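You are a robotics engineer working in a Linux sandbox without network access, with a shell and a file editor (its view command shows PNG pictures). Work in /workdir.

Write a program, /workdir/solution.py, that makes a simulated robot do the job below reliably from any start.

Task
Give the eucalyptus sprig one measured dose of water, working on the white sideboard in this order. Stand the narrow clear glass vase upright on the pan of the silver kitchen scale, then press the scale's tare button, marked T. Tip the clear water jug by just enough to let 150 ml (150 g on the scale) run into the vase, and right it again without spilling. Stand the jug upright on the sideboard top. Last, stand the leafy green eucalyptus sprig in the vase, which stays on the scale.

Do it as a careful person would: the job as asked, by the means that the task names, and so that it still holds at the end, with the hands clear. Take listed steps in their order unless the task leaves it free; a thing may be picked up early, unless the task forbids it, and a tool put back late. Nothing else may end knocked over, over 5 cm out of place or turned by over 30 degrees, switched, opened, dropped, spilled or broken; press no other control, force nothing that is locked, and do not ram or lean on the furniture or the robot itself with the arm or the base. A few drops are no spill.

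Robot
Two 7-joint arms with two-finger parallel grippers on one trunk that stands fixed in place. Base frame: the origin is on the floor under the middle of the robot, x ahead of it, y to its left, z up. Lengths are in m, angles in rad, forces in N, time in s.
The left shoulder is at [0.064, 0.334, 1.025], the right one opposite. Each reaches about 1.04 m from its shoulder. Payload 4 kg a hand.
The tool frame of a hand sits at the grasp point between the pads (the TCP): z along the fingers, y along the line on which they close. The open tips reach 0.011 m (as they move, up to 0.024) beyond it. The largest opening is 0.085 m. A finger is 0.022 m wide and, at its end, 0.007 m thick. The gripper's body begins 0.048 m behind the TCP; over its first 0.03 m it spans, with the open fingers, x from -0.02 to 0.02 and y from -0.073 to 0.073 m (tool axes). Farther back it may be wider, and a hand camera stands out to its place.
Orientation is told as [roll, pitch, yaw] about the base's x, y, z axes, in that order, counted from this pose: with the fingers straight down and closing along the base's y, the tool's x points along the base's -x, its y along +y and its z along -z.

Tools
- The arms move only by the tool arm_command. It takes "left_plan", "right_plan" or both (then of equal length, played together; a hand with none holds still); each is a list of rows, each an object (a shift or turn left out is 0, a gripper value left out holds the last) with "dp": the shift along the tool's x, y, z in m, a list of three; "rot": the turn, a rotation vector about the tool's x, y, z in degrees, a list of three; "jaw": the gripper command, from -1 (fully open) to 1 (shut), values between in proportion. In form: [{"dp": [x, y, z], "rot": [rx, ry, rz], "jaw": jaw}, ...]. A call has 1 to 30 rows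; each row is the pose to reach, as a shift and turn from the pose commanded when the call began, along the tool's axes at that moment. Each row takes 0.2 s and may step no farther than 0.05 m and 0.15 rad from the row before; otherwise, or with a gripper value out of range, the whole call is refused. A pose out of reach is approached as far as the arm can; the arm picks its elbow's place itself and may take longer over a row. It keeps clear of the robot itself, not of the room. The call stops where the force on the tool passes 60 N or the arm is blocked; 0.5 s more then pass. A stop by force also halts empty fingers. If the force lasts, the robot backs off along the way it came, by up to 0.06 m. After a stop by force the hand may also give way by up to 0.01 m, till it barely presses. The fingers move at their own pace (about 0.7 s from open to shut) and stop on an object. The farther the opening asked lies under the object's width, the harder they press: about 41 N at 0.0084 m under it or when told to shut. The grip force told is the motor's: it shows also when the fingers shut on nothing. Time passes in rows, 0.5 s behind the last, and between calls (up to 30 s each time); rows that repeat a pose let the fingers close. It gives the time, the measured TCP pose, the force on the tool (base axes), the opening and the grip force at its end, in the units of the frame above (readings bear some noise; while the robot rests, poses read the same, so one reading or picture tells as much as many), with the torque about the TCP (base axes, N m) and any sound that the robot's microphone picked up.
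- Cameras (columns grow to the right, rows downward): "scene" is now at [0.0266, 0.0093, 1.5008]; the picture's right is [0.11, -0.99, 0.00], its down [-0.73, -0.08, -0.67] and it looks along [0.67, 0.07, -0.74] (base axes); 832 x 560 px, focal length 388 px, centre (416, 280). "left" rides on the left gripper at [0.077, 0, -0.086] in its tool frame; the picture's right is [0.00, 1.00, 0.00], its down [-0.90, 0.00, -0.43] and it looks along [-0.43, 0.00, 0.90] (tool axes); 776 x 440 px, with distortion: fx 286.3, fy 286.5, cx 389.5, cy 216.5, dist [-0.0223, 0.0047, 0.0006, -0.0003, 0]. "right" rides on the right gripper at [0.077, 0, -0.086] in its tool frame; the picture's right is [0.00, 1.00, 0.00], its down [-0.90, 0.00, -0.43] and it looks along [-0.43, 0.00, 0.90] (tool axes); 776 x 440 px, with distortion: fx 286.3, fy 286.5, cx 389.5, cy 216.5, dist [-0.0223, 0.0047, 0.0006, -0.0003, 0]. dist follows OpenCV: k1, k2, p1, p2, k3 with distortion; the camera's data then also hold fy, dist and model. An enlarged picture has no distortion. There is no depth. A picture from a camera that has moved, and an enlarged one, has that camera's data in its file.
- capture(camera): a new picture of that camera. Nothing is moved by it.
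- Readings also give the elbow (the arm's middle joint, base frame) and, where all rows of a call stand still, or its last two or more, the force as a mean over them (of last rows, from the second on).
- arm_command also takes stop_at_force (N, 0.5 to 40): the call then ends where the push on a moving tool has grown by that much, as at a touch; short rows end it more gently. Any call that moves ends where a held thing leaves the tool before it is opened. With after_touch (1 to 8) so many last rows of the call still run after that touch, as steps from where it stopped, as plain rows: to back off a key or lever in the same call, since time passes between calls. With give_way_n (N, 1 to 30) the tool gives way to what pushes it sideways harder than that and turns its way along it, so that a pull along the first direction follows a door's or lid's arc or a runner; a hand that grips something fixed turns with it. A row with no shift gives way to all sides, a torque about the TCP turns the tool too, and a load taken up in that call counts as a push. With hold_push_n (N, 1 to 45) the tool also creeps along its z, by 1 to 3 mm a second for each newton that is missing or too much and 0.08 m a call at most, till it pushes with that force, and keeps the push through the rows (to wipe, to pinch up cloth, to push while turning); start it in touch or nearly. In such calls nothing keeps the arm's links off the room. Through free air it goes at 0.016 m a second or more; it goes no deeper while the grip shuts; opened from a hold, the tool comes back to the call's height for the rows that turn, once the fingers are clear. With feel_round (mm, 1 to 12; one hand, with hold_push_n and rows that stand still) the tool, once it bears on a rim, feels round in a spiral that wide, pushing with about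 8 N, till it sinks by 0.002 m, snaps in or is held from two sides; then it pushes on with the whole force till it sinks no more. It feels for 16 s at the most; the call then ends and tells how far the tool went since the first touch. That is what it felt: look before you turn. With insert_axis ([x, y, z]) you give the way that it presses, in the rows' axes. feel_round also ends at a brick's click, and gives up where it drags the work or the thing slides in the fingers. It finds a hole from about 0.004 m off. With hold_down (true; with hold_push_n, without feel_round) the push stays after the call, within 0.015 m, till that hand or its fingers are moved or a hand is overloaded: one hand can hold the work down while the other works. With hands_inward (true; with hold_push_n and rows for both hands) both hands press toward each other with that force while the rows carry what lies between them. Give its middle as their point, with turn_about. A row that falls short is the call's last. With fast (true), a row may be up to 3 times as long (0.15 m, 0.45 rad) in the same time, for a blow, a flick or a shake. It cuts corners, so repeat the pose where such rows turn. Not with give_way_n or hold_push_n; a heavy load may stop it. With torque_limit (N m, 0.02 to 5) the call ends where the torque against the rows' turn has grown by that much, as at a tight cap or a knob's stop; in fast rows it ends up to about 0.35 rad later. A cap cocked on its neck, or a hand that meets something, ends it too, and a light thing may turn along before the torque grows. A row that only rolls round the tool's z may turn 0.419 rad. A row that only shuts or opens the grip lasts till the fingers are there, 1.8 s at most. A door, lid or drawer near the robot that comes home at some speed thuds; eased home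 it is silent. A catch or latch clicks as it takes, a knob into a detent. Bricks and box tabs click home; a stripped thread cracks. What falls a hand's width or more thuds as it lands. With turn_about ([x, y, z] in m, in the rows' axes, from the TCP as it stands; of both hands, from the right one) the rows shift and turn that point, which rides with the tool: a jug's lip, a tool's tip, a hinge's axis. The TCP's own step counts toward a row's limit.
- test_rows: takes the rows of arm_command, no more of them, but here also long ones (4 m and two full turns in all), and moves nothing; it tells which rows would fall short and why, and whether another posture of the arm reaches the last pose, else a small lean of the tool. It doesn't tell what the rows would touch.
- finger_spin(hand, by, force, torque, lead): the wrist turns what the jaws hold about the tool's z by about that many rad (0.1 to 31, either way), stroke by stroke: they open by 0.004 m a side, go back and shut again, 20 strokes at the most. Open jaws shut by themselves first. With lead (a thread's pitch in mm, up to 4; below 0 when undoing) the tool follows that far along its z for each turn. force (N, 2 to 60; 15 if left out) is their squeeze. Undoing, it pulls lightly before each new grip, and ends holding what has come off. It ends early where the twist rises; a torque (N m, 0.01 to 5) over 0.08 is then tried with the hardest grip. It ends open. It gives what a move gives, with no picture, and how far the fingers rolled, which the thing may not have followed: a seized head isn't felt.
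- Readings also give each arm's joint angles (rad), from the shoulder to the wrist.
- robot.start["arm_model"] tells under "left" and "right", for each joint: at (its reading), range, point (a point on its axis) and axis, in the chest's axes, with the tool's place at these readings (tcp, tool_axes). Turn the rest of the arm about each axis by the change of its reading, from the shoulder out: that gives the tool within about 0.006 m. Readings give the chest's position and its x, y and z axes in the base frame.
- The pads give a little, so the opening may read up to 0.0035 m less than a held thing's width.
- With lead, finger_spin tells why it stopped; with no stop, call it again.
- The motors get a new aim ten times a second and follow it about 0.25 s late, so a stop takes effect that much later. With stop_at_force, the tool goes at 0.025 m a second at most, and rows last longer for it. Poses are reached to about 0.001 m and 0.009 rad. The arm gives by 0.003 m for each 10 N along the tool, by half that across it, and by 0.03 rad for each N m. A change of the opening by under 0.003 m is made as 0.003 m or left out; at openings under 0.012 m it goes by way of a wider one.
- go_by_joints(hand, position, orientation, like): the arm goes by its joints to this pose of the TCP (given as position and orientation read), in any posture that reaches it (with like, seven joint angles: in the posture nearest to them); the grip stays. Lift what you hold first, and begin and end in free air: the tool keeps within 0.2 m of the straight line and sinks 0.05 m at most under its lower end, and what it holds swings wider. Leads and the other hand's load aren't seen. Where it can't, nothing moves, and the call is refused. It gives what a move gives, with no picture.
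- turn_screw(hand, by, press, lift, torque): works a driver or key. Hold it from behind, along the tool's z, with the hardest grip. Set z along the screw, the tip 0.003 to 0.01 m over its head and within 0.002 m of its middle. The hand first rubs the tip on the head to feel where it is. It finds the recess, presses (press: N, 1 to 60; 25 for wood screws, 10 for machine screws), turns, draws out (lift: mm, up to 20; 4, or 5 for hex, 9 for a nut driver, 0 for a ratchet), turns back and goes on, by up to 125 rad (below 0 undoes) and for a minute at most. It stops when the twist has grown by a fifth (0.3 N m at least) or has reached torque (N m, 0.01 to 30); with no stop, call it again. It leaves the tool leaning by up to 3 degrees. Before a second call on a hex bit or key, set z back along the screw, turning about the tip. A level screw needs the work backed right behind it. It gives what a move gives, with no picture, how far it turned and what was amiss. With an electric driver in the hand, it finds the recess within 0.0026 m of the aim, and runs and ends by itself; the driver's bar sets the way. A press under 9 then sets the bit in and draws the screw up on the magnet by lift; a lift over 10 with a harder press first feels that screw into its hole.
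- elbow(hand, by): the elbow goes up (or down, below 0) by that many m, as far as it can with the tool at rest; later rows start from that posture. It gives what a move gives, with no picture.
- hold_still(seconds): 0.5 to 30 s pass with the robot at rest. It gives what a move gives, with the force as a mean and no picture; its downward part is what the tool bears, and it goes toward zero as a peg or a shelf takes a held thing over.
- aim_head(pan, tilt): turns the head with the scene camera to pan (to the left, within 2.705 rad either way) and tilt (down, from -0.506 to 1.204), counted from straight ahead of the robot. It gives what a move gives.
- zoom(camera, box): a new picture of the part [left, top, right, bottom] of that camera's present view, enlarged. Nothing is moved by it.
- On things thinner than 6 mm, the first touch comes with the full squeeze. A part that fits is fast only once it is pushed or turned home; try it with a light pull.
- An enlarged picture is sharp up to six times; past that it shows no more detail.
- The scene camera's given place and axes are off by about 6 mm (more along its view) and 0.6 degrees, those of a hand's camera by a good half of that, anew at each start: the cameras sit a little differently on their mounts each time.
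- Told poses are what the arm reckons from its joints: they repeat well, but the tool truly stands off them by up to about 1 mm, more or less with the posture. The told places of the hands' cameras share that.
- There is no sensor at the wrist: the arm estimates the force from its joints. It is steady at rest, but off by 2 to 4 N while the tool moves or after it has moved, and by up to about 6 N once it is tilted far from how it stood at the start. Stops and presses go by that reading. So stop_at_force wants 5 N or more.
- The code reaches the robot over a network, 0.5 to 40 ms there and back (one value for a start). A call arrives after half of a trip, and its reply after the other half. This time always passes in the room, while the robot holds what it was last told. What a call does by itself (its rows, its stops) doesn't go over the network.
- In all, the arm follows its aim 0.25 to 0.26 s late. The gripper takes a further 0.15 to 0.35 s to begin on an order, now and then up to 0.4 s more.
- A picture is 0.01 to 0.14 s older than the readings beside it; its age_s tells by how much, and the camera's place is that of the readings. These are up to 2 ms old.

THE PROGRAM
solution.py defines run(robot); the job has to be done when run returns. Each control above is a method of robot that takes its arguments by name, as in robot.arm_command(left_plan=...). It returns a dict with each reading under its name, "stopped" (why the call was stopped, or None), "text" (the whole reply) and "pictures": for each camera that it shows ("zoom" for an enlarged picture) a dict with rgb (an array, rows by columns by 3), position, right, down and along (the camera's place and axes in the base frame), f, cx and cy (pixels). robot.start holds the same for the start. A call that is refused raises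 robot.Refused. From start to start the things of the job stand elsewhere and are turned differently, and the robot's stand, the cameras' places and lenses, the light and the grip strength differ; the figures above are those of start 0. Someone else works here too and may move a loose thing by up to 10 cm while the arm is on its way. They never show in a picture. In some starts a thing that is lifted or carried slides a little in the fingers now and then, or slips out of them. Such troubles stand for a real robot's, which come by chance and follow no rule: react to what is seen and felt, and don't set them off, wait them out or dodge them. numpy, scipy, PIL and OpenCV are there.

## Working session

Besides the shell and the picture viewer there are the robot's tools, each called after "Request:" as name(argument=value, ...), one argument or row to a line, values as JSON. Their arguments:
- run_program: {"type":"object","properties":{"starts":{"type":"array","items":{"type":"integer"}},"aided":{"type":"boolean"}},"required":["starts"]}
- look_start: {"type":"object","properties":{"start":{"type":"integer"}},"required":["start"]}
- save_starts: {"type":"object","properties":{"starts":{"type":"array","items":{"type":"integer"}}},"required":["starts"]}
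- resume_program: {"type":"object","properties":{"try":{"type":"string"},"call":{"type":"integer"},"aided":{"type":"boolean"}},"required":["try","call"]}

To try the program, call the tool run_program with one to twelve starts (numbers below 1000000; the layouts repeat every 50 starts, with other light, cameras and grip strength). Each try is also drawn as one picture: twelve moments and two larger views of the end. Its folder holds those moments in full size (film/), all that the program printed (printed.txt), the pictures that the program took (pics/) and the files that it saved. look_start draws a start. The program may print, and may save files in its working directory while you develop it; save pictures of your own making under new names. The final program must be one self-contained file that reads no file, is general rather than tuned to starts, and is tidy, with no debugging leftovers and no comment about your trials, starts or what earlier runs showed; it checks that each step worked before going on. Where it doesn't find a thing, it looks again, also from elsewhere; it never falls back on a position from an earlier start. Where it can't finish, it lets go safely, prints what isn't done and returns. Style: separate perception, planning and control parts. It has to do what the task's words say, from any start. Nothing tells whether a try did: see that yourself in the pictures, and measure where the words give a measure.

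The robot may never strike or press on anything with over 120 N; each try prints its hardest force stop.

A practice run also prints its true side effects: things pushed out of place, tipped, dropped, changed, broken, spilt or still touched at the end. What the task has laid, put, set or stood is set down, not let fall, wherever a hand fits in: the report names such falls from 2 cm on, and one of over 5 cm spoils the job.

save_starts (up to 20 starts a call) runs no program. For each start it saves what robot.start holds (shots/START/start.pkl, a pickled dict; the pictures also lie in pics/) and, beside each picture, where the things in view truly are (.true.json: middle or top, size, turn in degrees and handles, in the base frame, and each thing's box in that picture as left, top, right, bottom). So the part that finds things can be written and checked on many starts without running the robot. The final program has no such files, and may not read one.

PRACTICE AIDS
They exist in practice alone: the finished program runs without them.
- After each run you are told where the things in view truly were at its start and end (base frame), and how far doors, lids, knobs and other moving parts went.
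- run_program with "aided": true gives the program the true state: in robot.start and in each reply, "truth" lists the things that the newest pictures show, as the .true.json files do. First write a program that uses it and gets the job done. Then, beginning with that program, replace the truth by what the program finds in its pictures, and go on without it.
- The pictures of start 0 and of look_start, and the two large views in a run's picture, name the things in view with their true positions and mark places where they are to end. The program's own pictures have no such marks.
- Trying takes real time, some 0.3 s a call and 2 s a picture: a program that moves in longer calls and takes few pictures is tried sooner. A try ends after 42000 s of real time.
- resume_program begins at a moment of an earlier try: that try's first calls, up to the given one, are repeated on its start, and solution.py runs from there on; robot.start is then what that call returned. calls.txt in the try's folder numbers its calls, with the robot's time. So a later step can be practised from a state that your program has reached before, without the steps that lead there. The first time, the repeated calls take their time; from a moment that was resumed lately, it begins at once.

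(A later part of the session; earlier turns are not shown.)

```bash
cd /workdir && cat src/1_perception.py
```

```text
# ======================================================================================
# Perception: fitting outlines to pictures
# ======================================================================================

def camera_pose(picture):
    pose = make_pose(picture["position"])
    pose[:3, :3] = np.column_stack([picture["right"], picture["down"], picture["along"]])
    return pose


class View:
    """An enlarged picture of what lies round a point. Pixels are complex: column + i row."""

    def __init__(self, picture, point, correction=(0, 0, 0)):
        self.pose = camera_pose(picture) @ make_pose(correction)
        self.focus = picture["f"]
        self.centre = complex(picture["cx"] - 0.5, picture["cy"] - 0.5)
        self.scale = self.focus / place(inverse(self.pose), point)[2]
        self.colours = np.log(picture["rgb"].astype(np.float32) + 10)
        self.light = self.colours @ np.float32([0.3, 0.4, 0.3])
        self.green = self.colours @ np.float32([-0.5, 1.0, -0.5])

    def project(self, points):
        x, y, z = np.moveaxis((points - origin_of(self.pose)) @ self.pose[:3, :3], -1, 0)
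        return self.centre + self.focus * (x + 1j * y) / np.maximum(z, 0.01)

    def shows(self, pixels):
        rows, columns = self.light.shape
        across, down = pixels.real / columns, pixels.imag / rows
        return (np.abs(across - 0.5) < 0.5) & (np.abs(down - 0.5) < 0.5)

    def blurred(self, layer, width):
        return cv2.GaussianBlur(layer, (0, 0), float(np.clip(width * self.scale, 0.6, 15)))

    def across(self, strokes, reach):
        """The pixel in the middle of each stroke, and a step from there to its left."""
        ends = self.project(strokes)
        along = ends[..., 1::2] - ends[..., 0::2]
        depth = np.maximum((strokes[..., ::2, :] - origin_of(self.pose)) @ self.pose[:3, 2], 0.01)
        step = -1j * np.maximum(reach * self.focus / depth, 2) * along / (np.abs(along) + 1e-9)
        return ends[..., 0::2] + along / 2, step


def sample(layer, pixels):
    return cv2.remap(layer, pixels.real.astype(np.float32), pixels.imag.astype(np.float32),
                     cv2.INTER_LINEAR, borderMode=cv2.BORDER_REPLICATE)


def strokes_along(corners, parts=1):
    """A line through the corners as short strokes: start, end, start, end and so on."""
    corners = np.asarray(corners, float)
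    points = np.linspace(corners[:-1], corners[1:], parts + 1, axis=1)
    return np.stack([points[:, :-1], points[:, 1:]], 2).reshape(-1, 3)


def ring(middle, radius, parts):
    return strokes_along(middle + radius * toward(np.linspace(0, 360, parts + 1)))


def evidence(contrast, usual):
    """Mean support, 1 at the most, that the contrasts along an outline give."""
    return (contrast / (np.abs(contrast) + usual)).mean(-1)


def dark_line(view, strokes, reach):
    """Rates poses by how well the strokes lie on a thin dark line."""
    layer = view.blurred(view.light, reach / 3)

    def rate(poses):
        middle, step = view.across(place(poses, strokes), reach)
        beside = np.minimum(sample(layer, middle + step), sample(layer, middle - step))
        return evidence(np.maximum(beside - sample(layer, middle), 0), 0.15)
    return rate


def edge(view, layer, strokes, reach, usual):
    """Rates poses by how much higher the layer is to the left of the strokes."""
    layer = view.blurred(layer, reach)

    def rate(poses):
        middle, step = view.across(place(poses, strokes), reach)
        return evidence(sample(layer, middle + step) - sample(layer, middle - step), usual)
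    return rate


def together(*rates):
    return lambda poses: sum(rate(poses) for rate in rates) / len(rates)


def best_of(rate, poses, count=1):
    ratings = [rate(part) for part in np.array_split(poses, len(poses) // 2000 + 1)]
    return poses[np.argsort(-np.concatenate(ratings))[:count]].squeeze()


def refine(rate, pose, shift, turn, pivot=(0, 0, 0)):
    """The best pose within about this shift and turn along its own axes, and its rating."""
    chance = np.random.default_rng(0)
    middle, spread = np.zeros(6), np.eye(6)
    for _ in range(10):
        changes = middle + chance.normal(size=(300, 6)) @ np.linalg.cholesky(spread).T
        poses = (pose @ make_pose(pivot + changes[:, :3] * shift, changes[:, 3:] * turn)
                 @ make_pose(-np.asarray(pivot)))
        ratings = rate(poses)
        best = np.argsort(0.001 * length(changes) ** 2 - ratings)[:30]
        middle = changes[best].mean(0)
        spread = 0.25 * spread + 0.75 * np.cov(changes[best].T)
    return poses[best[0]], ratings[best[0]]


# ======================================================================================
# Perception: the things
# ======================================================================================

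GRAIN = 0.01                    # of the map of the other things on the top


def box(middle, size):
    """The eight corners of a box."""
    return middle + lattice(*[(-0.5, 0.5)] * 3) * size


def filled(corners, step):
    """Points all through the upright box round these corners."""
    return lattice(*map(np.arange, corners.min(0), corners.max(0) + step / 2, [step] * 3))


def slides_about(pivot, *axes):
    """Ways to sit in the fingers: each mix of shifts along x, y, z and turns about the pivot."""
    mixes = lattice(*axes)
    return make_pose(pivot + mixes[:, :3], mixes[:, 3:]) @ make_pose(-pivot)


class Shape:
    """How a thing is found: first by a mark that looks alike at any turn, then as a whole."""
    name = None
    level = TOP                 # height of its origin
    mark = np.zeros(3)
    bounds = None               # what a close look has to show
    turns = make_pose(turn=np.arange(0, 360, 6)[:, None] * Z)
    candidates = 40             # so many places of the mark are tried at every turn
    nudges = make_pose()[None]  # tried on the best of them
    reaches = (0.006, 0.003)    # how far beside the outline each round of the search looks
    least = 0.33                # rating under which the thing counts as not seen
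    held_bounds = None          # what a look has to show while it is in the hand

    def rate_mark(self, view, reach):
        raise NotImplementedError

    def rate(self, view, reach):
        raise NotImplementedError

    def find(self, view, region):
        """The pose of the thing if its mark is over this level region, else None."""
        turns = make_pose(self.mark) @ self.turns @ make_pose(-self.mark)
        spots = filled(region, 0.004) - self.mark * (X + Y)
        for reach in self.reaches:
            likely = best_of(self.rate_mark(view, reach), make_pose(spots), self.candidates)
            rate = self.rate(view, reach)
            pose = best_of(rate, (likely[:, None] @ turns).reshape(-1, 4, 4))
            pose = best_of(rate, pose @ self.nudges)
            pose, rating = refine(rate, pose, reach / 2, 3 * Z * (len(turns) > 1), self.mark)
            spots = filled(box(place(pose, self.mark) - self.mark, 0.012), 0.001)
        self.rating = rating
        return moved(pose, (region[0, 2] - pose[2, 3]) * Z) if rating > self.least else None

    def find_held(self, view, guess):
        """The pose of the thing, which may have slid and turned in the fingers, else None."""
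        raise NotImplementedError


class Vase(Shape):
    """Clear glass hardly shows, but its rim is a dark line; from close by, so is its floor's."""
    name = "vase"
    mark = (VASE_HEIGHT - 0.001) * Z
    bounds = box(mark, (0.09, 0.09, 0))
    held_bounds = box(VASE_HOLD * Z, (0.09, 0.09, VASE_HEIGHT))
    turns = make_pose()[None]
    slides = [slides_about(VASE_HOLD * Z, np.arange(-0.021, 0.022, 0.003), [0],
                           np.arange(-0.036, 0.007, 0.003), [0], tilts, [0])
              for tilts in np.arange(-34, 35, 2).reshape(-1, 5)]

    def rate_mark(self, view, reach):
        return dark_line(view, ring(self.mark, VASE_RIM, 24), reach)

    def rate(self, view, reach):
        return dark_line(view, ring(self.mark, VASE_RIM, 48), reach)

    def find_held(self, view, guess):
        floor = ring(VASE_FLOOR * Z, VASE_BORE, 32)
        rough, fine = (together(self.rate(view, reach), dark_line(view, floor, reach))
                       for reach in (0.004, 0.003))
        fits = [refine(fine, best_of(rough, guess @ slides), 0.002, 3 * Y, self.mark)
                for slides in self.slides]
        pose, rating = max(fits, key=lambda fit: fit[1])
        self.rating = rating
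        return pose if rating > 0.2 else None


class Jug(Shape):
    """Found by its rim; the spout tells where the handle is."""
    name = "jug"
    mark = (JUG_HEIGHT - 0.001) * Z
    bounds = held_bounds = box(mark, (0.13, 0.13, 0))
    least = 0.38
    slides = slides_about(HANDLE, *[(-0.004, 0, 0.004)] * 2, np.arange(-0.024, 0.009, 0.004),
                          (-6, 0, 6), np.arange(-20, 21, 1.5), (-5, -2.5, 0, 2.5, 5))

    def rate_mark(self, view, reach):
        return dark_line(view, ring(self.mark, JUG_RIM, 24), reach)

    def rate(self, view, reach):
        angles = np.linspace(-180, 180, 61)
        radii = JUG_RIM - (LIP[0] + JUG_RIM) * np.exp(-(angles / SPOUT_SPREAD) ** 2)
        return dark_line(view, strokes_along(self.mark - radii[:, None] * toward(angles)), reach)

    def find_held(self, view, guess):
        for starts in (guess[None], guess @ self.slides):
            pose = best_of(self.rate(view, 0.009), starts)
            for reach in (0.007, 0.003):
                pose, rating = refine(self.rate(view, reach), pose, reach / 2, 400 * reach, HANDLE)
            if rating > 0.52:
                break
        self.rating = rating
        return pose if rating > 0.8 * self.least else None


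class Scale(Shape):
    """Found by its black button and the green display beside it."""
    name = "scale"
    level = PAN
    mark = BUTTON * (1, 1, 0.2)
    bounds = box(DISPLAY - 0.017 * Y, (0.03, 0.1, 0))
    candidates = 150
    reaches = (0.005,)
    least = 0.47

    def rate_mark(self, view, reach):
        return edge(view, -view.light, ring(self.mark, BUTTON_RADIUS, 12), reach / 3, 0.4)

    def rate_display(self, view, reach):
        frame = strokes_along(box(DISPLAY, DISPLAY_SIZE)[[0, 4, 6, 2, 0]], 8)
        return edge(view, view.green, frame, reach / 4, 0.04)

    def rate(self, view, reach):
        return together(self.rate_mark(view, reach), self.rate_display(view, reach))


class Sprig(Shape):
    """Found by its green leaves and dark stem, lying on either face."""
    name = "sprig"
    level = SPRIG_LEVEL
    mark = -2 * LEAF_SPACING * X
    bounds = box(-0.086 * X, (0.28, 0.07, 0))
    held_bounds = STEM
    outline = np.vstack([LEAVES, np.linspace(STEM[0], STEM[-1], 5)])
    turns = np.vstack([Shape.turns, Shape.turns @ make_pose(turn=180 * X)])
    candidates = 600
    nudges = make_pose(filled(box(0, (0.06, 0.016, 0)), 0.002)[:, None],
                       np.arange(-5, 6)[:, None] * Z).reshape(-1, 4, 4)
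    reaches = (0.004,)
    least = 0.38

    def rate_mark(self, view, reach):
        green = view.blurred(view.green, reach)
        beside = ring(self.mark, 0.05, 6)[::2]
        return lambda poses: np.median(
            sample(green, view.project(place(poses, [self.mark])))
            - sample(green, view.project(place(poses, beside))), axis=-1)

    def rate(self, view, reach):
        outline = strokes_along(LEAVES, 2)
        return together(edge(view, view.green, outline, reach, 0.08),
                        edge(view, -view.light, outline, reach, 0.4),
                        dark_line(view, strokes_along(STEM, 5), 1.5 * reach))

    def find_held(self, view, guess):
        stem = dark_line(view, strokes_along(STEM, 20), 0.007)
        beyond = dark_line(view, strokes_along([STEM[0], 1.25 * STEM[0] - STEM[1] / 4], 5), 0.007)
        pose = best_of(stem, guess @ make_pose(turn=np.arange(-35, 35, 0.4)[:, None] * Y))
        pose, rating = refine(lambda poses: stem(poses) - beyond(poses) / 8, pose, 0.008 * X, Y)
        self.rating = rating
        return pose if rating > 0.55 else None


VASE, JUG, SCALE, SPRIG = Vase(), Jug(), Scale(), Sprig()


def find_pads(view, tool):
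    """The shift, along the camera's axes, that puts the open fingers where the view shows them."""
    sides = np.array([[(11, 43.5, -26.5), (11, 43.5, 8)], [(8, 42.5, 11), (-8, 42.5, 11)],
                      [(-11, 42.5, 7), (-11, 42.5, -26.5)], [(11, 49, -26.5), (11, 44, -26.5)]])
    pad = np.vstack([strokes_along(side / 1000, 7) for side in sides])
    pads = np.vstack([pad, pad[::-1] * (1, -1, 1)])
    shifts = make_pose(filled(box(0, 0.024), 0.002))
    seen = best_of(edge(view, -view.light, pads, 0.001, 0.2), tool @ shifts)
    seen, rating = refine(edge(view, -view.light, pads, 0.0004, 0.2), seen, 0.0015, 0)
    return (origin_of(tool) - origin_of(seen)) @ view.pose[:3, :3] * (rating > 0.55)


def find_wall(views):
    """The x of the wall, from the dark gap behind the sideboard."""
    gap_line = strokes_along([-0.3 * Y, 0.3 * Y], 40)
    trials = lattice(np.arange(0.85, 1.25, 0.003), [0], [TOP], np.arange(-3, 3.1, 0.5))
    poses = make_pose(trials[:, :3], trials[:, 3:] * Z)
    return best_of(together(*(dark_line(view, gap_line, 0.012) for view in views)), poses)[0, 3]


def find_left_end(view, wall, least):
    """The y at which the top ends, being lighter than what lies beyond; if unseen, the least."""
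    end = strokes_along([(wall - DEPTH + 0.02, 0, TOP), (wall - 0.02, 0, TOP)], 40)
    trials = np.arange(least, least + 0.4, 0.002)
    ratings = edge(view, view.light, end, 0.005, 0.01)(make_pose(trials[:, None] * Y))
    return trials[ratings.argmax()] if ratings.max() > 0.55 else least


def find_clutter(views, region):
    """Points of the dark or coloured things on the top: what no view shows to be white."""
    spots = filled(region, GRAIN)
    points = spots[:, None] + np.arange(0.025, 0.36, GRAIN)[:, None] * Z
    solid, witnesses = np.ones(points.shape[:2], bool), np.zeros(points.shape[:2])
    for view in views:
        top = view.project(spots)
        tint = view.colours - np.median(sample(view.colours, top[view.shows(top)][None]), 1)
        shade = tint.mean(-1)
        marked = np.uint8((shade < -0.6) | (length(tint - shade[..., None]) > 0.08))
        marked = cv2.dilate(cv2.erode(marked, np.ones((4, 4))), np.ones((13, 13)))
        pixels = view.project(points)
        solid &= (sample(marked, pixels) > 0) | ~view.shows(pixels)
        witnesses += view.shows(pixels)
    solid &= witnesses > 1
    solid &= solid[:, :4].any(1, keepdims=True)
    return points[np.logical_or.accumulate(solid[:, ::-1], 1)[:, ::-1]]


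# ======================================================================================
# Perception: the display
# ======================================================================================

DOT = 0.000275                  # size of a pixel of the straightened display
CELL = (40, 55)                 # width and height of a digit's cell in these pixels
UNIT = 62                       # width of the " g" behind the digits
LINE = 65                       # height of the text, down to the tail of the g
SIGNS = "0123456789-"
FONT = """
|  .::.     ..     ....    ..:.      ...  .::::.   ....   ......   ....    ..:.          |
| :++++.  .+++    :++++:  :++++:    .++:  ++++++  .++++: .++++++. :+::+:  :+++#:         |
|.++ .++ .+:++   .++. ++..++  ++.   +++: .+:      ++. ::      :+ .+:  :+..++..++         |
|.#:  ++. . ++    ..  :+. .   ++.  :+.+: .+: .   .+:         .+: .+:  :+..#:  :#.        |
|.#:  :#.   ++       .++    .:+:  .+..+: .+++++. .+::+:.     ++   :+::+: .#:  :#:        |
|.#:  :#.   ++      .++.    +#+.  +: .+: .++::++..++::++    :+.   .++++.  ++::+#:        |
|.#:  :#.   ++     .++.     ..++.:+. .+:      :#:.#:  :#.   ++   .+:  :+. .+++:#:    ++++|
|.#:  +#.   ++    .++.    ..  :#:++++++++ .   :#:.+:  :#:  .+:   :+:  .+:     :#.    ++++|
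| ++..++    ++.   ++.    .#+..+#:....:+:..#+..+#. ++. ++.  :+.   .+:  :+. ++ .++         |
| :#+#+. .++##++..##++++: +####+     .+:  +####:  .+++#:   ++.    ++++++  :####:         |
|  .::.   .::::...::::::.  .::.       ..   .::.    .::.    ..      .::.    .::.          |
"""


def sign_cells(view, scale):
    """The ink of each sign before the unit, with a margin; none if the text is partly hidden."""
    scale, _ = refine(SCALE.rate_display(view, 0.003), scale, 0.002, Z, DISPLAY)
    rows, columns = DOT * np.mgrid[-40:41, -103:104][..., None]
    face = sample(view.blurred(view.light, DOT),
                  view.project(place(scale, DISPLAY - rows * X - columns * Y)))
    darkest, paper = np.percentile(face, (2, 70))
    ink = np.clip((paper - face) / max(paper - darkest, 0.2), 0, 1).astype(np.float32)
    left, top, width, height = cv2.boundingRect(cv2.medianBlur(np.uint8(ink > 0.5), 5))
    if not 45 < height < 78 or abs(2 * left + width - ink.shape[1]) > 14:
        return []
    text = cv2.resize(ink[top:top + height, left:left + width], (width * LINE // height, LINE))
    ends = range(text.shape[1] - UNIT, 10, -CELL[0])[::-1]
    text = np.pad(text, ((6, 0), (CELL[0] + 7, 0)))
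    return [text[:CELL[1] + 8, end:end + CELL[0] + 14] for end in ends]


def read_display(view, scale):
    """The grams that the display shows, or None."""
    shades = [[" .:+#".find(mark) for mark in line.strip("|")] for line in FONT.strip().split("\n")]
    signs = [cv2.resize(sign, CELL) for sign in np.hsplit(np.float32(shades), len(SIGNS))]
    text = ""
    for cell in sign_cells(view, scale):
        likeness = [cv2.matchTemplate(cell, sign, cv2.TM_CCOEFF_NORMED).max() for sign in signs]
        text += SIGNS[np.argmax(likeness)] if max(likeness) > 0.8 else "?"
    return int(text) if text.removeprefix("-").isdigit() else None


# ======================================================================================
# Perception: looking
# ======================================================================================

class Camera:
    """Takes enlarged pictures. It rides on a hand, or else stays where the picture was taken."""

    def __init__(self, robot, name, picture, hand=None):
        self.robot, self.name, self.hand = robot, name, hand
        self.focus, self.centre = picture["f"], np.array([picture["cx"], picture["cy"]])
        self.size = np.array(picture["rgb"].shape[1::-1])
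        self.mount = inverse(hand.pose if hand else np.eye(4)) @ camera_pose(picture)
        self.correction = np.zeros(3)   # of its told place, along its own axes
        self.dazzled = np.median(picture["rgb"]) > 250

    @property
    def pose(self):
        return self.hand.pose @ self.mount if self.hand else self.mount

    def look(self, points, margin):
        """A view of the points and a margin round them; None if their middle is out of sight."""
        middle = points.mean(0)
        local = place(inverse(self.pose), np.vstack([middle, points]))
        pixels = self.centre + self.focus * local[:, :2] / np.maximum(local[:, 2:], 0.01)
        if self.dazzled or not np.all((pixels[0] > 0) & (pixels[0] < self.size)):
            return None
        spare = margin * self.focus / local[0, 2]
        low, high = np.clip([pixels.min(0) - spare, pixels.max(0) + spare], 0, self.size)
        half = self.size / 2 * max(((high - low) / self.size).max(), 1 / 8)
        aim = np.clip((low + high) / 2, half, self.size - half)
        frame = np.rint([aim - half, aim + half]).astype(int).ravel().tolist()
        picture = self.robot.zoom(camera=self.name, box=frame)["pictures"]["zoom"]
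        return View(picture, middle, self.correction)


class Sight:
    """Keeps the world up to date with the head's camera and those of the hands."""

    def __init__(self, robot, left, right):
        robot.aim_head(pan=0.05, tilt=0.68)
        self.head = Camera(robot, "scene", robot.capture(camera="scene")["pictures"]["scene"])
        self.left, self.right = left.camera, right.camera
        self.world = World(NEAREST_THING, {})

    def cameras(self, first):
        return dict.fromkeys([first, self.head, self.right, self.left])

    def wide_views(self, *cameras):
        return [camera.look(place(camera.pose, [Z]), 2) for camera in cameras if not camera.dazzled]

    def survey(self, other_views=()):
        """Find everything anew. The hands must be out of the way, with the fingers open."""
        if sum(not camera.dazzled for camera in self.cameras(self.head)) + len(other_views) < 3:
            raise Trouble("the top is seen from too few sides")
        for camera in (self.left, self.right):
            tool, camera.correction = camera.hand.pose, np.zeros(3)
            view = camera.look(place(tool, box(-0.008 * Z, (0.022, 0.1, 0.04))), 0.012)
            if view:
                camera.correction = find_pads(view, tool)
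        overview = self.head.look(box(AHEAD + 0.05 * Z, (0.3, 1.0, 0.1)), 0)
        self.world.wall = find_wall([overview] if overview else other_views)
        self.find_things(overview)
        self.map_top([*self.wide_views(self.head, self.left, self.right), *other_views])

    def map_top(self, views):
        """Find the top's edges, and what stands on it besides the things of the job."""
        world = self.world
        world.wall = find_wall(views)
        world.left_end = max(place(world[SPRIG], SPRIG_MIDDLE)[1], world[JUG][1, 3] + JUG_FOOT)
        if not self.head.dazzled:
            world.left_end = find_left_end(views[0], world.wall, world.left_end)
        top = box((world.wall - DEPTH / 2) * X + TOP * Z, (DEPTH - 0.02, 1.4, 0))
        points = find_clutter(views, top)
        known = np.vstack([place(world[SPRIG], SPRIG.outline), origin_of(world[VASE]),
                           origin_of(world[JUG]), place(world[SCALE], DISPLAY)])
        world.clutter = KDTree(points[KDTree(known[:, :2]).query(points[:, :2])[0] > 0.075])

    def find_things(self, overview):
        """Find the things of the job, and set the head's camera right by those of the hands."""
        eyes = {SCALE: self.right, VASE: self.right, JUG: self.left, SPRIG: self.left}
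        offsets = []
        for shape, camera in eyes.items():
            self.world.poses[shape] = self.search(shape, overview)
            rough, fine = (self.glance(shape, eye, 0.04) for eye in (self.head, camera))
            if rough is not None and fine is not None:
                offsets.append(place(fine, shape.mark) - place(rough, shape.mark))
                self.world.poses[shape] = fine
        if offsets:
            self.head.correction += np.mean(offsets, 0) @ self.head.pose[:3, :3]
        for shape, camera in eyes.items():
            self.locate(shape, camera)

    def search(self, shape, overview):
        """Look for a thing all over the top; failing that, part by part and from elsewhere."""
        middle = (self.world.wall - DEPTH / 2 - 0.03) * X + shape.level * Z
        found = overview and shape.find(overview, box(middle, (DEPTH, 1.3, 0)))
        for camera, y in itertools.product(self.cameras(self.head), (0.0, 0.35, -0.35)):
            if found is None:
                part = box(middle + y * Y, (DEPTH, 0.5, 0))
                view = camera.look(part + shape.mark[2] * Z, 0.05)
                found = view and shape.find(view, part)
        if found is None:
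            raise Trouble(f"the {shape.name} is nowhere to be seen")
        return found

    def glance(self, shape, camera, reach):
        """The thing's pose if this camera sees it within reach of where it was, else None."""
        pose = self.world[shape]
        sight_line = origin_of(camera.pose) - place(pose, shape.mark)
        if sight_line[2] < 0.2 * length(sight_line):
            return None
        view = camera.look(place(pose, shape.bounds), reach)
        middle = place(pose, shape.mark) * (X + Y) + shape.level * Z
        if shape is not SCALE and self.world.gap_to_scale(middle[None])[0] == 0:
            middle += (PAN - TOP) * Z
        found = view and shape.find(view, box(middle, 2 * reach * (X + Y)))
        if found is None:
            return None
        most_of_it = place(found, 0.75 * shape.bounds + 0.25 * shape.mark)
        return found if view.shows(view.project(most_of_it)).all() else None

    def locate(self, shape, camera):
        """Find a thing again; if it is not where it was, go on till two looks agree."""
        for slack in (1, 1, 1, 2, 3, 4):
            for camera, reach in itertools.product(self.cameras(camera), (0.03, 0.14)):
                found = self.glance(shape, camera, reach)
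                if found is not None:
                    break
            else:
                break
            before, self.world.poses[shape] = self.world[shape], found
            if near(before, found, 0.003 * slack, 3 * slack):
                return
        raise Trouble(f"the {shape.name} is not to be seen where it was")

    def unmoved(self, shape, camera):
        """Whether some camera shows the thing still where it was."""
        looks = (self.glance(shape, eye, 0.02) for eye in self.cameras(camera))
        return any(pose is not None and near(pose, self.world[shape], 0.01, 7) for pose in looks)

    def refresh(self, shape):
        """Follow a thing if it has been moved; an arm may well hide it."""
        if not self.unmoved(shape, self.head):
            with contextlib.suppress(Trouble):
                self.locate(shape, self.head)

    def check_grip(self, hand):
        """See how the hand's load sits in its fingers now; tell its pose, or None if unseen."""
        shape, guess = hand.load, hand.pose @ hand.grip
        for camera in (self.right, self.head):
            view = camera.look(place(guess, shape.held_bounds), 0.05)
            found = view and shape.find_held(view, guess)
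            if found is not None:
                hand.grip = inverse(hand.pose) @ found
                return found
        return None

    def held(self, hand):
        """The pose of the hand's load, which has to be in sight."""
        found = self.check_grip(hand)
        if found is None:
            raise Trouble(f"the {hand.load.name} is not to be seen in the hand")
        return found

    def weight(self):
        """The grams on the scale's display, or None."""
        for camera in (self.right, self.head):
            scale = self.world[SCALE]
            view = camera.look(place(scale, SCALE.bounds), 0.02)
            grams = view and read_display(view, scale)
            if grams is not None:
                return grams
        return None
```

```bash
cd /workdir && cat src/3_plans.py
```

```text
# ======================================================================================
# Planning: the vase, the scale and the jug
# ======================================================================================

HANDLE_OPENING = 0.043          # lets one finger pass between the handle and the jug
RIM_OPENING = 0.034
VASE_GRIP = tool_pose(VASE_HOLD * Z, 0, 25)
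HANDY_YAW = 95.0                # of the jug: its handle points to the robot's left
SAG = 16.0                      # by which the upright jug hangs forward in the fingers
POURING_TILT = 55.0             # from here on the lip is over the vase
LAST_TILT = 92.0
# The lip's way: the jug's tilt, and how far the lip is before and over the vase's mouth.
LIP_WAY = np.array([[0, 0.085, 0.09], [25, 0.065, 0.07], [42, 0.045, 0.045],
                    [POURING_TILT, 0.016, 0.026], [68, 0.012, 0.02]])
FLOW_RANGE = (1.5, 8.0)         # g/s
STEP_TIME = 0.85                # s from one reading of the display to the next
LIFTING_X = 0.8                 # farther out than this the filled jug is heavy for the arm
BULK = {                        # balls (x, y, z, radius) that stand for a carried thing
    VASE: lattice([0], [0], (0.05, 0.09, 0.13), [0.045]),
    JUG: lattice([0], [0], (0.06, 0.11, 0.16), [0.062]),
    SPRIG: lattice(np.arange(-0.21, 0.05, 0.04), [0.005], [0], [0.025])}


@dataclass
class World:
    """What has been seen: the wall, the things of the job and the other things."""
    wall: float
    poses: dict
    clutter: KDTree = None
    left_end: float = None      # y at which the top ends

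    def __getitem__(self, shape):
        return self.poses[shape]

    def space(self, balls, without=None):
        posts = {VASE: [(0, VASE_RIM + 0.002, VASE_HEIGHT)],
                 JUG: [(0, JUG_BELLY + 0.002, JUG_HEIGHT), (HANDLE[0] - 0.01, 0.02, 0.19)]}
        if SPRIG in self.poses and self[SPRIG][2, 3] > TOP + VASE_HEIGHT:
            posts[SPRIG] = [(0, 0.06, 0.06)]
        return Space(self.wall, [
            (*place(self[shape], out * X)[:2], radius, self[shape][2, 3] + height)
            for shape in posts if shape is not without and shape in self.poses
            for out, radius, height in posts[shape]], balls, self.clutter)

    def things(self):
        """The space of a hand that works right down on the top."""
        return replace(self.space(()), top=-np.inf)

    def gap_to_scale(self, spots):
        beyond = np.abs(place(inverse(self[SCALE]), spots) - SCALE_MIDDLE) - SCALE_SIZE / 2
        return length(np.maximum(beyond[..., :2], 0))

    def gap_to_edges(self, spots):
        return np.minimum(spots[..., 0] - (self.wall - DEPTH), self.left_end - spots[..., 1])

    def gap_to_fixtures(self, spots):
        """Gap from each spot on the top to the wall, the scale and the other things."""
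        return np.min([self.wall - spots[..., 0], self.gap_to_scale(spots),
                       self.clutter.query(spots + 0.025 * Z, distance_upper_bound=0.2)[0]], axis=0)

    def room_for_jug(self, spots):
        """The gap round the jug's foot at each spot."""
        sprig = KDTree(place(self[SPRIG], SPRIG.outline))
        return np.min([self.gap_to_edges(spots), self.gap_to_fixtures(spots),
                       sprig.query(spots)[0]], axis=0) - JUG_FOOT

    def lets_jug_turn(self, turn):
        """Whether the handle passes everything when the jug is turned by so much."""
        jugs = self[JUG] @ make_pose(turn=np.linspace(0, turn, 25)[1:, None] * Z)
        return self.space((), without=JUG).clearance(place(jugs, [HANDLE]), 0.018).min() > 0

    def lets_sprig_pass(self, ways):
        """Whether the sprig keeps on the top and off all else, for each way of motions."""
        sprigs = ways @ self[SPRIG]
        outline = place(sprigs, SPRIG.outline)
        gaps = np.stack([length(outline - origin_of(self[JUG])).min(-1) - JUG_BELLY,
                         self.gap_to_fixtures(outline).min(-1) - 0.015,
                         self.gap_to_edges(place(sprigs, SPRIG_MIDDLE)) - 0.05,
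                         self.gap_to_edges(origin_of(sprigs)) - 0.03], -1)
        return np.all(gaps >= np.minimum(gaps[:, :1] - 0.002, 0), axis=(1, 2))

    def pan_spot(self):
        """Where the vase is to stand: from mid-pan a little toward the arm that pours."""
        return origin_of(self[SCALE]) + (-0.013, 0.008, 0)

    def vase_on_pan(self):
        return length(origin_of(self[VASE]) - origin_of(self[SCALE])) < 0.04

    def mouth(self):
        return place(self[VASE], VASE_HEIGHT * Z)


def reach_poses(grip, short, back, up):
    """The way to a grip: from where the camera sees the thing, by a stop just short of it."""
    return {"hover": moved(backed(grip, back), up * Z), "before": backed(grip, short), "grip": grip}


def vase_plans(world):
    for first, last in lattice(range(-50, 21, 10), (-20, 0)):
        grip = make_pose(origin_of(world[VASE]), first * Z) @ VASE_GRIP
        down = make_pose(world.pan_spot(), last * Z) @ VASE_GRIP
        yield Plan({**reach_poses(grip, 0.065, 0.11, 0.06), "down": down,
                    "clear": backed(down, 0.08)}, (abs(first + 15) + abs(first - last)) / 30)


def tare_plans(world):
    for heading, pitch in lattice(range(-30, 31, 15), (50, 60)):
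        tips = tool_pose(place(world[SCALE], BUTTON), heading, pitch)
        press = tips @ make_pose((0.009, 0, -0.024))    # the lower edge of the shut tips presses
        yield Plan({"hover": backed(press, 0.1), "before": backed(press, 0.07),
                    "over": moved(press, 0.012 * Z), "press": press},
                   abs(heading + 10) / 30 + (60 - pitch) / 30)


def watch_plans(world):
    """Poses of the right hand that show the display between its fingers, and both rims."""
    for bearing, distance in lattice((35, 45, 55, 65), (0.19, 0.23)):
        point = world.mouth() - distance * toward(bearing) + 0.11 * Z
        heading = heading_of(place(world[SCALE], DISPLAY) - point)
        yield Plan({"watch": tool_pose(point, heading - 5, 22)},
                   abs(bearing - 45) / 15 + 10 * (0.23 - distance))


def holding(jug, sag):
    """The tool pose that holds the jug in this pose when it sags by so much."""
    return jug @ turn_about(HANDLE, sag * Y) @ POURING_GRIP


def pouring(world, yaw, tilt):
    """The jug's pose at this tilt on the lip's way."""
    before, over = (np.interp(tilt, LIP_WAY[:, 0], column) for column in LIP_WAY.T[1:])
    lip = world.mouth() + before * toward(yaw) + over * Z
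    return make_pose(lip, yaw * Z) @ make_pose(turn=-tilt * Y) @ make_pose(-LIP)


def tipping_of(jug):
    """The jug's tilt toward its spout."""
    return np.degrees(np.arctan2(jug[2, 0], jug[2, 2]))


def handle_poses(grip):
    """The way to a level grip of the handle, beginning where the camera looks down on the rim."""
    poses = reach_poses(grip, 0.045, 0.09, 0.125)
    return {**poses, "hover": poses["hover"] @ make_pose(turn=-15 * Y)}


def pour_plans(world, jug):
    if abs(wrapped(yaw_of(jug) - HANDY_YAW)) > 42:
        return
    for yaw in (85, 95, 105, 115):
        yield Plan({**handle_poses(jug @ POURING_GRIP),
                    "lifted": holding(moved(jug, 0.045 * Z), SAG),
                    "upright": holding(pouring(world, yaw, 0), SAG),
                    "tipped": holding(pouring(world, yaw, 68), SAG / 3),
                    "emptied": holding(pouring(world, yaw, LAST_TILT), 0)},
                   abs(yaw - HANDY_YAW) / 30, ("lifted", "upright", "tipped"))


def tilt_step(missing, flow, begun):
    """How much farther to tip the jug, for an even flow that dies down as the dose gets full."""
    if not begun:
        return np.clip(missing / 30, 0.4, 1.5)
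    wanted = np.clip(missing / 7, *FLOW_RANGE)
    return (STEP_TIME * wanted + wanted - flow) / GRAMS_PER_DEGREE


def turn_plans(world, wanted):
    """Strokes that turn the standing jug toward a yaw, pinching its rim from the side."""
    jug = world[JUG]
    short = wrapped(wanted - yaw_of(jug))
    missing = next(filter(world.lets_jug_turn, (short, short - 360 * np.sign(short))), short)
    for turn in (missing, *range(-100, 101, 20)):
        left_over = abs(missing - turn)
        if abs(turn) > 110 or left_over > abs(missing) - 5 or not world.lets_jug_turn(turn):
            continue
        for heading, side, pitch in lattice(range(-65, 66, 5), (-90, 90), (30, 40)):
            if not 45 < abs(wrapped(heading + side - yaw_of(jug))) < 135:
                continue                                # the handle or the spout is in the way
            if abs(heading + turn) > 70:
                continue
            rim = place(jug, JUG_HEIGHT * Z) + (JUG_RIM - 0.002) * toward(heading + side)
            grip = tool_pose(rim - 0.003 * (Z + toward(heading)), heading, pitch)
            half, full = (turn_about(origin_of(jug), share * turn * Z) @ grip for share in (0.5, 1))
            yield Plan({**reach_poses(grip, 0.05, 0.09, 0.01), "half": half, "turned": full,
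                        "clear": backed(full, 0.06)},
                       left_over / 8 + abs(heading + turn / 2 + 10) / 40 + (40 - pitch) / 20)


def slide_plans(world):
    """Pulls at the handle that bring the standing jug to where the arm can lift it."""
    jug = world[JUG]
    for shift in lattice(np.arange(-0.2, -0.03, 0.02), np.arange(-0.04, 0.05, 0.02), [0]):
        passed = origin_of(jug) + np.linspace(0.3, 1, 5)[:, None] * shift
        room = world.room_for_jug(passed).min()
        for side in (180, -90, 90) if room > 0 else ():
            grip = jug @ tool_pose(HANDLE, side, 0)
            slid = moved(grip, shift)
            yield Plan({**handle_poses(grip), "slid": slid, "clear": backed(slid, 0.06)},
                       40 * abs(passed[-1, 0] - LIFTING_X + 0.01) + 10 * abs(shift[1])
                       + 100 * max(0.025 - room, 0))


def jug_rest_plans(world, arm, upright):
    """Ways to stand the held jug where it leaves the hand room at the sprig."""
    was, balls = origin_of(world[JUG]), hand_balls(DRAG_OPENING)
    grips, costs = sprig_holds(replace(world, poses={**world.poses, JUG: make_pose()}), arm)
    hands = place(np.stack([grips, backed(grips, SPRIG_HOVER)]), balls[:, :3])
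    spots = was + lattice(np.arange(-0.24, 0.13, 0.02), np.arange(-0.2, 0.31, 0.02), [0])
    for spot, room in zip(spots, world.room_for_jug(spots)):
        for yaw in (60, 78, 95, 112) if room > 0.008 else ():
            jug = make_pose(spot, yaw * Z)
            free = World(world.wall, {JUG: jug}).things().clearance(hands, balls[:, 3]).min(0)
            cost = ((costs + np.maximum(4 - 80 * free, 0) ** 2).min(initial=30)
                    + 150 * max(0.03 - room, 0) + abs(yaw - 90) / 60
                    + 5 * length(spot - was) + 30 * max(spot[0] - LIFTING_X, 0))
            down = holding(jug, SAG)
            yield Plan({"upright": upright, "over": moved(down, 0.045 * Z), "down": down,
                        "clear": backed(down, 0.07)}, cost, ("over", "down"))


# ======================================================================================
# Planning: the sprig
# ======================================================================================

SPRIG_OPENING = 0.064
SPRIG_PINCHES = (0.0385, 0.034, 0.03)   # the fingers close on the leaves no more than it takes
SPRIG_LEANS = np.array([0, -10, 10, -18, 18, -26, 26])  # of grips that can stand it in the vase
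SPRIG_HOVER = 0.09
DRAG_OPENING = 0.08
DRAG_PINCHES = (0.0585, 0.0545, 0.0505, 0.0465, 0.0425, *SPRIG_PINCHES)
SKIM = 0.0018                           # gap between the top and fingers that work on it
SHARES = np.linspace(0, 1, 7)[:, None]  # of a way over the top, at which it is checked
ENDS = (((STEM[0] + STEM[1]) / 2, 0.002), (0.02 * X, 0.016))    # to push at, and half their widths


def high_leaves(sprig, pairs_back=0):
    """The spot under a pair of leaves that stand high; face down, that is the next pair."""
    pairs_back += tilt_of(sprig) > 90
    return place(sprig, -pairs_back * LEAF_SPACING * X) * (X + Y) + TOP * Z


def sprig_grip(sprig, lean):
    """Fingers down across the leaves, leaning by so much, their ends just over the top."""
    cosine, sine, _ = toward(abs(lean))
    overlap = (LEAF_HEIGHT - SKIM - 0.011 * sine) / cosine
    pads = tool_pose(high_leaves(sprig) + LEAF_HEIGHT * Z, heading_of(sprig[:3, 0]), 90 - lean)
    return backed(pads, 0.022 - overlap)


def picking_grips(sprig):
    """The grips with which the sprig can be stood in the vase, and their costs."""
    return np.array([sprig_grip(sprig, lean) for lean in SPRIG_LEANS]), np.abs(SPRIG_LEANS) / 12


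def skimming(spot, heading, pitch, tips):
    """The tool pose that has the lower edge of tips this far out just over a spot on the top."""
    return tool_pose(spot + SKIM * Z, heading, pitch) @ make_pose((0.011, 0, -tips))


def dragging_grips(sprig):
    """Grips that do for a drag, also farther down, flatter or askew, and their costs."""
    grips, costs = [], []
    for pairs_back, turn, skew, pitch in lattice((0, 3), (0, 180), (-20, 0, 20), (35, 50, 65, 80)):
        heading = heading_of(sprig[:3, 0]) + turn + skew
        ahead = np.interp(pitch, (35, 80), (0.004, -0.008)) * toward(heading)
        grips.append(skimming(high_leaves(sprig, pairs_back) + ahead, heading, pitch, 0.022))
        costs.append(abs(skew) / 15 + (80 - pitch) / 90)
    return np.array(grips), np.array(costs)


def awkwardness(world, arm, grips):
    """A quick cost of grips at the sprig that are near things or the end of the arm's reach."""
    balls, tools = hand_balls(DRAG_OPENING), np.stack([grips, backed(grips, SPRIG_HOVER)])
    gaps = world.things().clearance(place(tools, balls[:, :3]), balls[:, 3]), arm.spare_reach(tools)
    return (np.maximum(3 - 100 * np.min(gaps, axis=1), 0) ** 2).sum(0)


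def cost_after(motions, world, arm, kind):
    """The cost of the best grip of this kind after each of these motions of the sprig."""
    grips, costs = kind(world[SPRIG])
    return (awkwardness(world, arm, motions[:, None] @ grips) + costs).min(1)


def drag_plans(world, arm):
    """Ways to draw the lying sprig by its leaves to where it is easier to pick up."""
    middle, (grips, grip_costs) = place(world[SPRIG], SPRIG_MIDDLE), dragging_grips(world[SPRIG])
    moves = lattice(np.arange(-0.24, 0.07, 0.03), np.arange(-0.15, 0.19, 0.03), range(-75, 76, 15))
    passed = moves[:, None] * SHARES
    ways = make_pose(middle + passed * (X + Y), passed * Z) @ make_pose(-middle)
    costs = (cost_after(ways[:, -1], world, arm, picking_grips) + length(moves * (4, 4, 0.01))
             + 40 * np.maximum(0.1 - world.gap_to_edges(place(ways[:, -1], middle)), 0))
    useful = world.lets_sprig_pass(ways)
    useful &= costs < cost_after(ways[:1, 0], world, arm, picking_grips)
    tools = ways[useful, None, ::3] @ grips[:, None]
    costs = costs[useful, None] + awkwardness(world, arm, tools).max(-1) + grip_costs
    for best in np.argsort(costs.ravel())[:200]:
        grip, half, full = tools.reshape(-1, 3, 4, 4)[best]
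        yield Plan({**reach_poses(grip, 0.05, SPRIG_HOVER, 0.02), "half": half, "shifted": full,
                    "clear": backed(full, SPRIG_HOVER)}, costs.flat[best])


def swings(world):
    """The turns that a push at an end can give the lying sprig, each with its pivot and end."""
    for (end, width), turn in itertools.product(ENDS, range(-75, 76, 15)):
        lever = end - SPRIG_MIDDLE
        pivot = place(world[SPRIG], SPRIG_MIDDLE - lever * (SPRIG_SPREAD / length(lever)) ** 2)
        if turn and world.lets_sprig_pass(turn_about(pivot, SHARES * turn * Z)[None])[0]:
            yield turn, pivot, place(world[SPRIG], end) * (X + Y) + TOP * Z, width


def push_plans(world, arm):
    """Ways to swing the lying sprig with the shut fingers to where it is easier to get at."""
    for turn, pivot, end, width in swings(world):
        motions = turn_about(pivot, [0 * Z, turn * Z])
        now, then = np.sqrt(cost_after(motions, world, arm, dragging_grips)
                            + cost_after(motions, world, arm, picking_grips) / 16)
        if then > now - 0.1:
            continue
        behind = np.degrees((width + np.array([0.025, 0.007])) / length(end - pivot))
        angles = np.linspace(*((0, turn) - np.sign(turn) * behind), 3)
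        spots = place(turn_about(pivot, angles[:, None] * Z), end)
        for heading, pitch in lattice(range(-60, 31, 15), (35, 50, 65)):
            first, half, full = skimming(spots, heading, pitch, 0.024)
            yield Plan({**reach_poses(moved(first, 0.04 * Z), 0, 0.05, 0.03), "grip": first,
                        "half": half, "shifted": full, "clear": moved(full, 0.06 * Z)},
                       then + (abs(turn) + abs(heading)) / 100 + (65 - pitch) / 60)


def sprig_holds(world, arm):
    """Grips that get the sprig at once, by a drag or after a push, and what each way costs."""
    drags, drag_costs = dragging_grips(world[SPRIG])
    holds = [picking_grips(world[SPRIG]), (drags, drag_costs + 5)]
    holds += [(turn_about(pivot, turn * Z) @ drags, drag_costs + 10)
              for turn, pivot, _, _ in swings(world)]
    grips, costs = map(np.concatenate, zip(*holds))
    usable = awkwardness(world, arm, grips) < 8
    return grips[usable], costs[usable]


def picking_plans(world):
    for (grip, cost), up in itertools.product(zip(*picking_grips(world[SPRIG])), (0.04, 0)):
        poses = reach_poses(grip, 0.05, SPRIG_HOVER + up, 0)
        yield Plan({**poses, "lifted": poses["hover"]}, cost + 20 * (0.04 - up))


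def hanging(stem_end, heading, sprig):
    """The pose of the sprig, lying on the same face, held upright by a level hand."""
    held = inverse(sprig_grip(sprig, 0)) @ sprig
    pose = tool_pose((0, 0, 0), heading, 0) @ held @ make_pose(turn=-heading_of(-STEM[0]) * Z)
    return moved(pose, stem_end - place(pose, STEM[0]))


def insert_plans(world, grip):
    """Ways to lower the sprig, held with this pose in the tool frame, into the vase."""
    floor = place(world[VASE], (VASE_FLOOR + 0.005) * Z)
    for heading in range(-60, 21, 10):
        over, down = (hanging(end, heading, world[SPRIG]) @ inverse(grip)
                      for end in (world.mouth() + 0.035 * Z, floor))
        yield Plan({"over": over, "down": down, "clear": moved(down, -0.1 * toward(heading))},
                   abs(heading + 20) / 30)
```

```bash
cd /workdir && python3 dev/mont.py dev/v/m.png 2 0.8 runs/039_start129/pics/354_left.png runs/039_start129/pics/355_right.png runs/039_start129/pics/357_zoom.png runs/039_start129/pics/358_zoom.png; cat dev/mont.py; cat dev/edit.py
```

```text
import sys,cv2,numpy as np
def mont(ims,cols,out,scale=1.0,labels=None):
    ims=[cv2.imread(i) if isinstance(i,str) else i for i in ims]
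    ims=[cv2.resize(i,None,fx=scale,fy=scale,interpolation=cv2.INTER_AREA if scale<1 else cv2.INTER_CUBIC) for i in ims]
    ims=[cv2.cvtColor(i,cv2.COLOR_GRAY2BGR) if i.ndim==2 else i for i in ims]
    h=max(i.shape[0] for i in ims);w=max(i.shape[1] for i in ims)
    rows=(len(ims)+cols-1)//cols
    M=np.zeros((rows*h,cols*w,3),np.uint8)
    for k,i in enumerate(ims):
        r,c=divmod(k,cols);M[r*h:r*h+i.shape[0],c*w:c*w+i.shape[1]]=i
        if labels: cv2.putText(M,str(labels[k]),(c*w+3,r*h+16),0,0.55,(0,0,255),2)
    cv2.imwrite(out,M)
if __name__=='__main__':
    mont(sys.argv[4:],int(sys.argv[2]),sys.argv[1],float(sys.argv[3]))
def sub(path, *pairs):
    p='/workdir/src/'+path; s=open(p).read()
    for a,b in zip(pairs[::2],pairs[1::2]):
        assert s.count(a)==1, (s.count(a), a)
        s=s.replace(a,b)
    open(p,'w').write(s)
def block(path, start, end, new):
    """replace from start marker up to (not incl.) end marker"""
    p='/workdir/src/'+path; s=open(p).read()
    assert s.count(start)==1,(s.count(start),start)
    i=s.index(start); j=len(s) if end is None else s.index(end,i+len(start))
    open(p,'w').write(s[:i]+new+s[j:])
```

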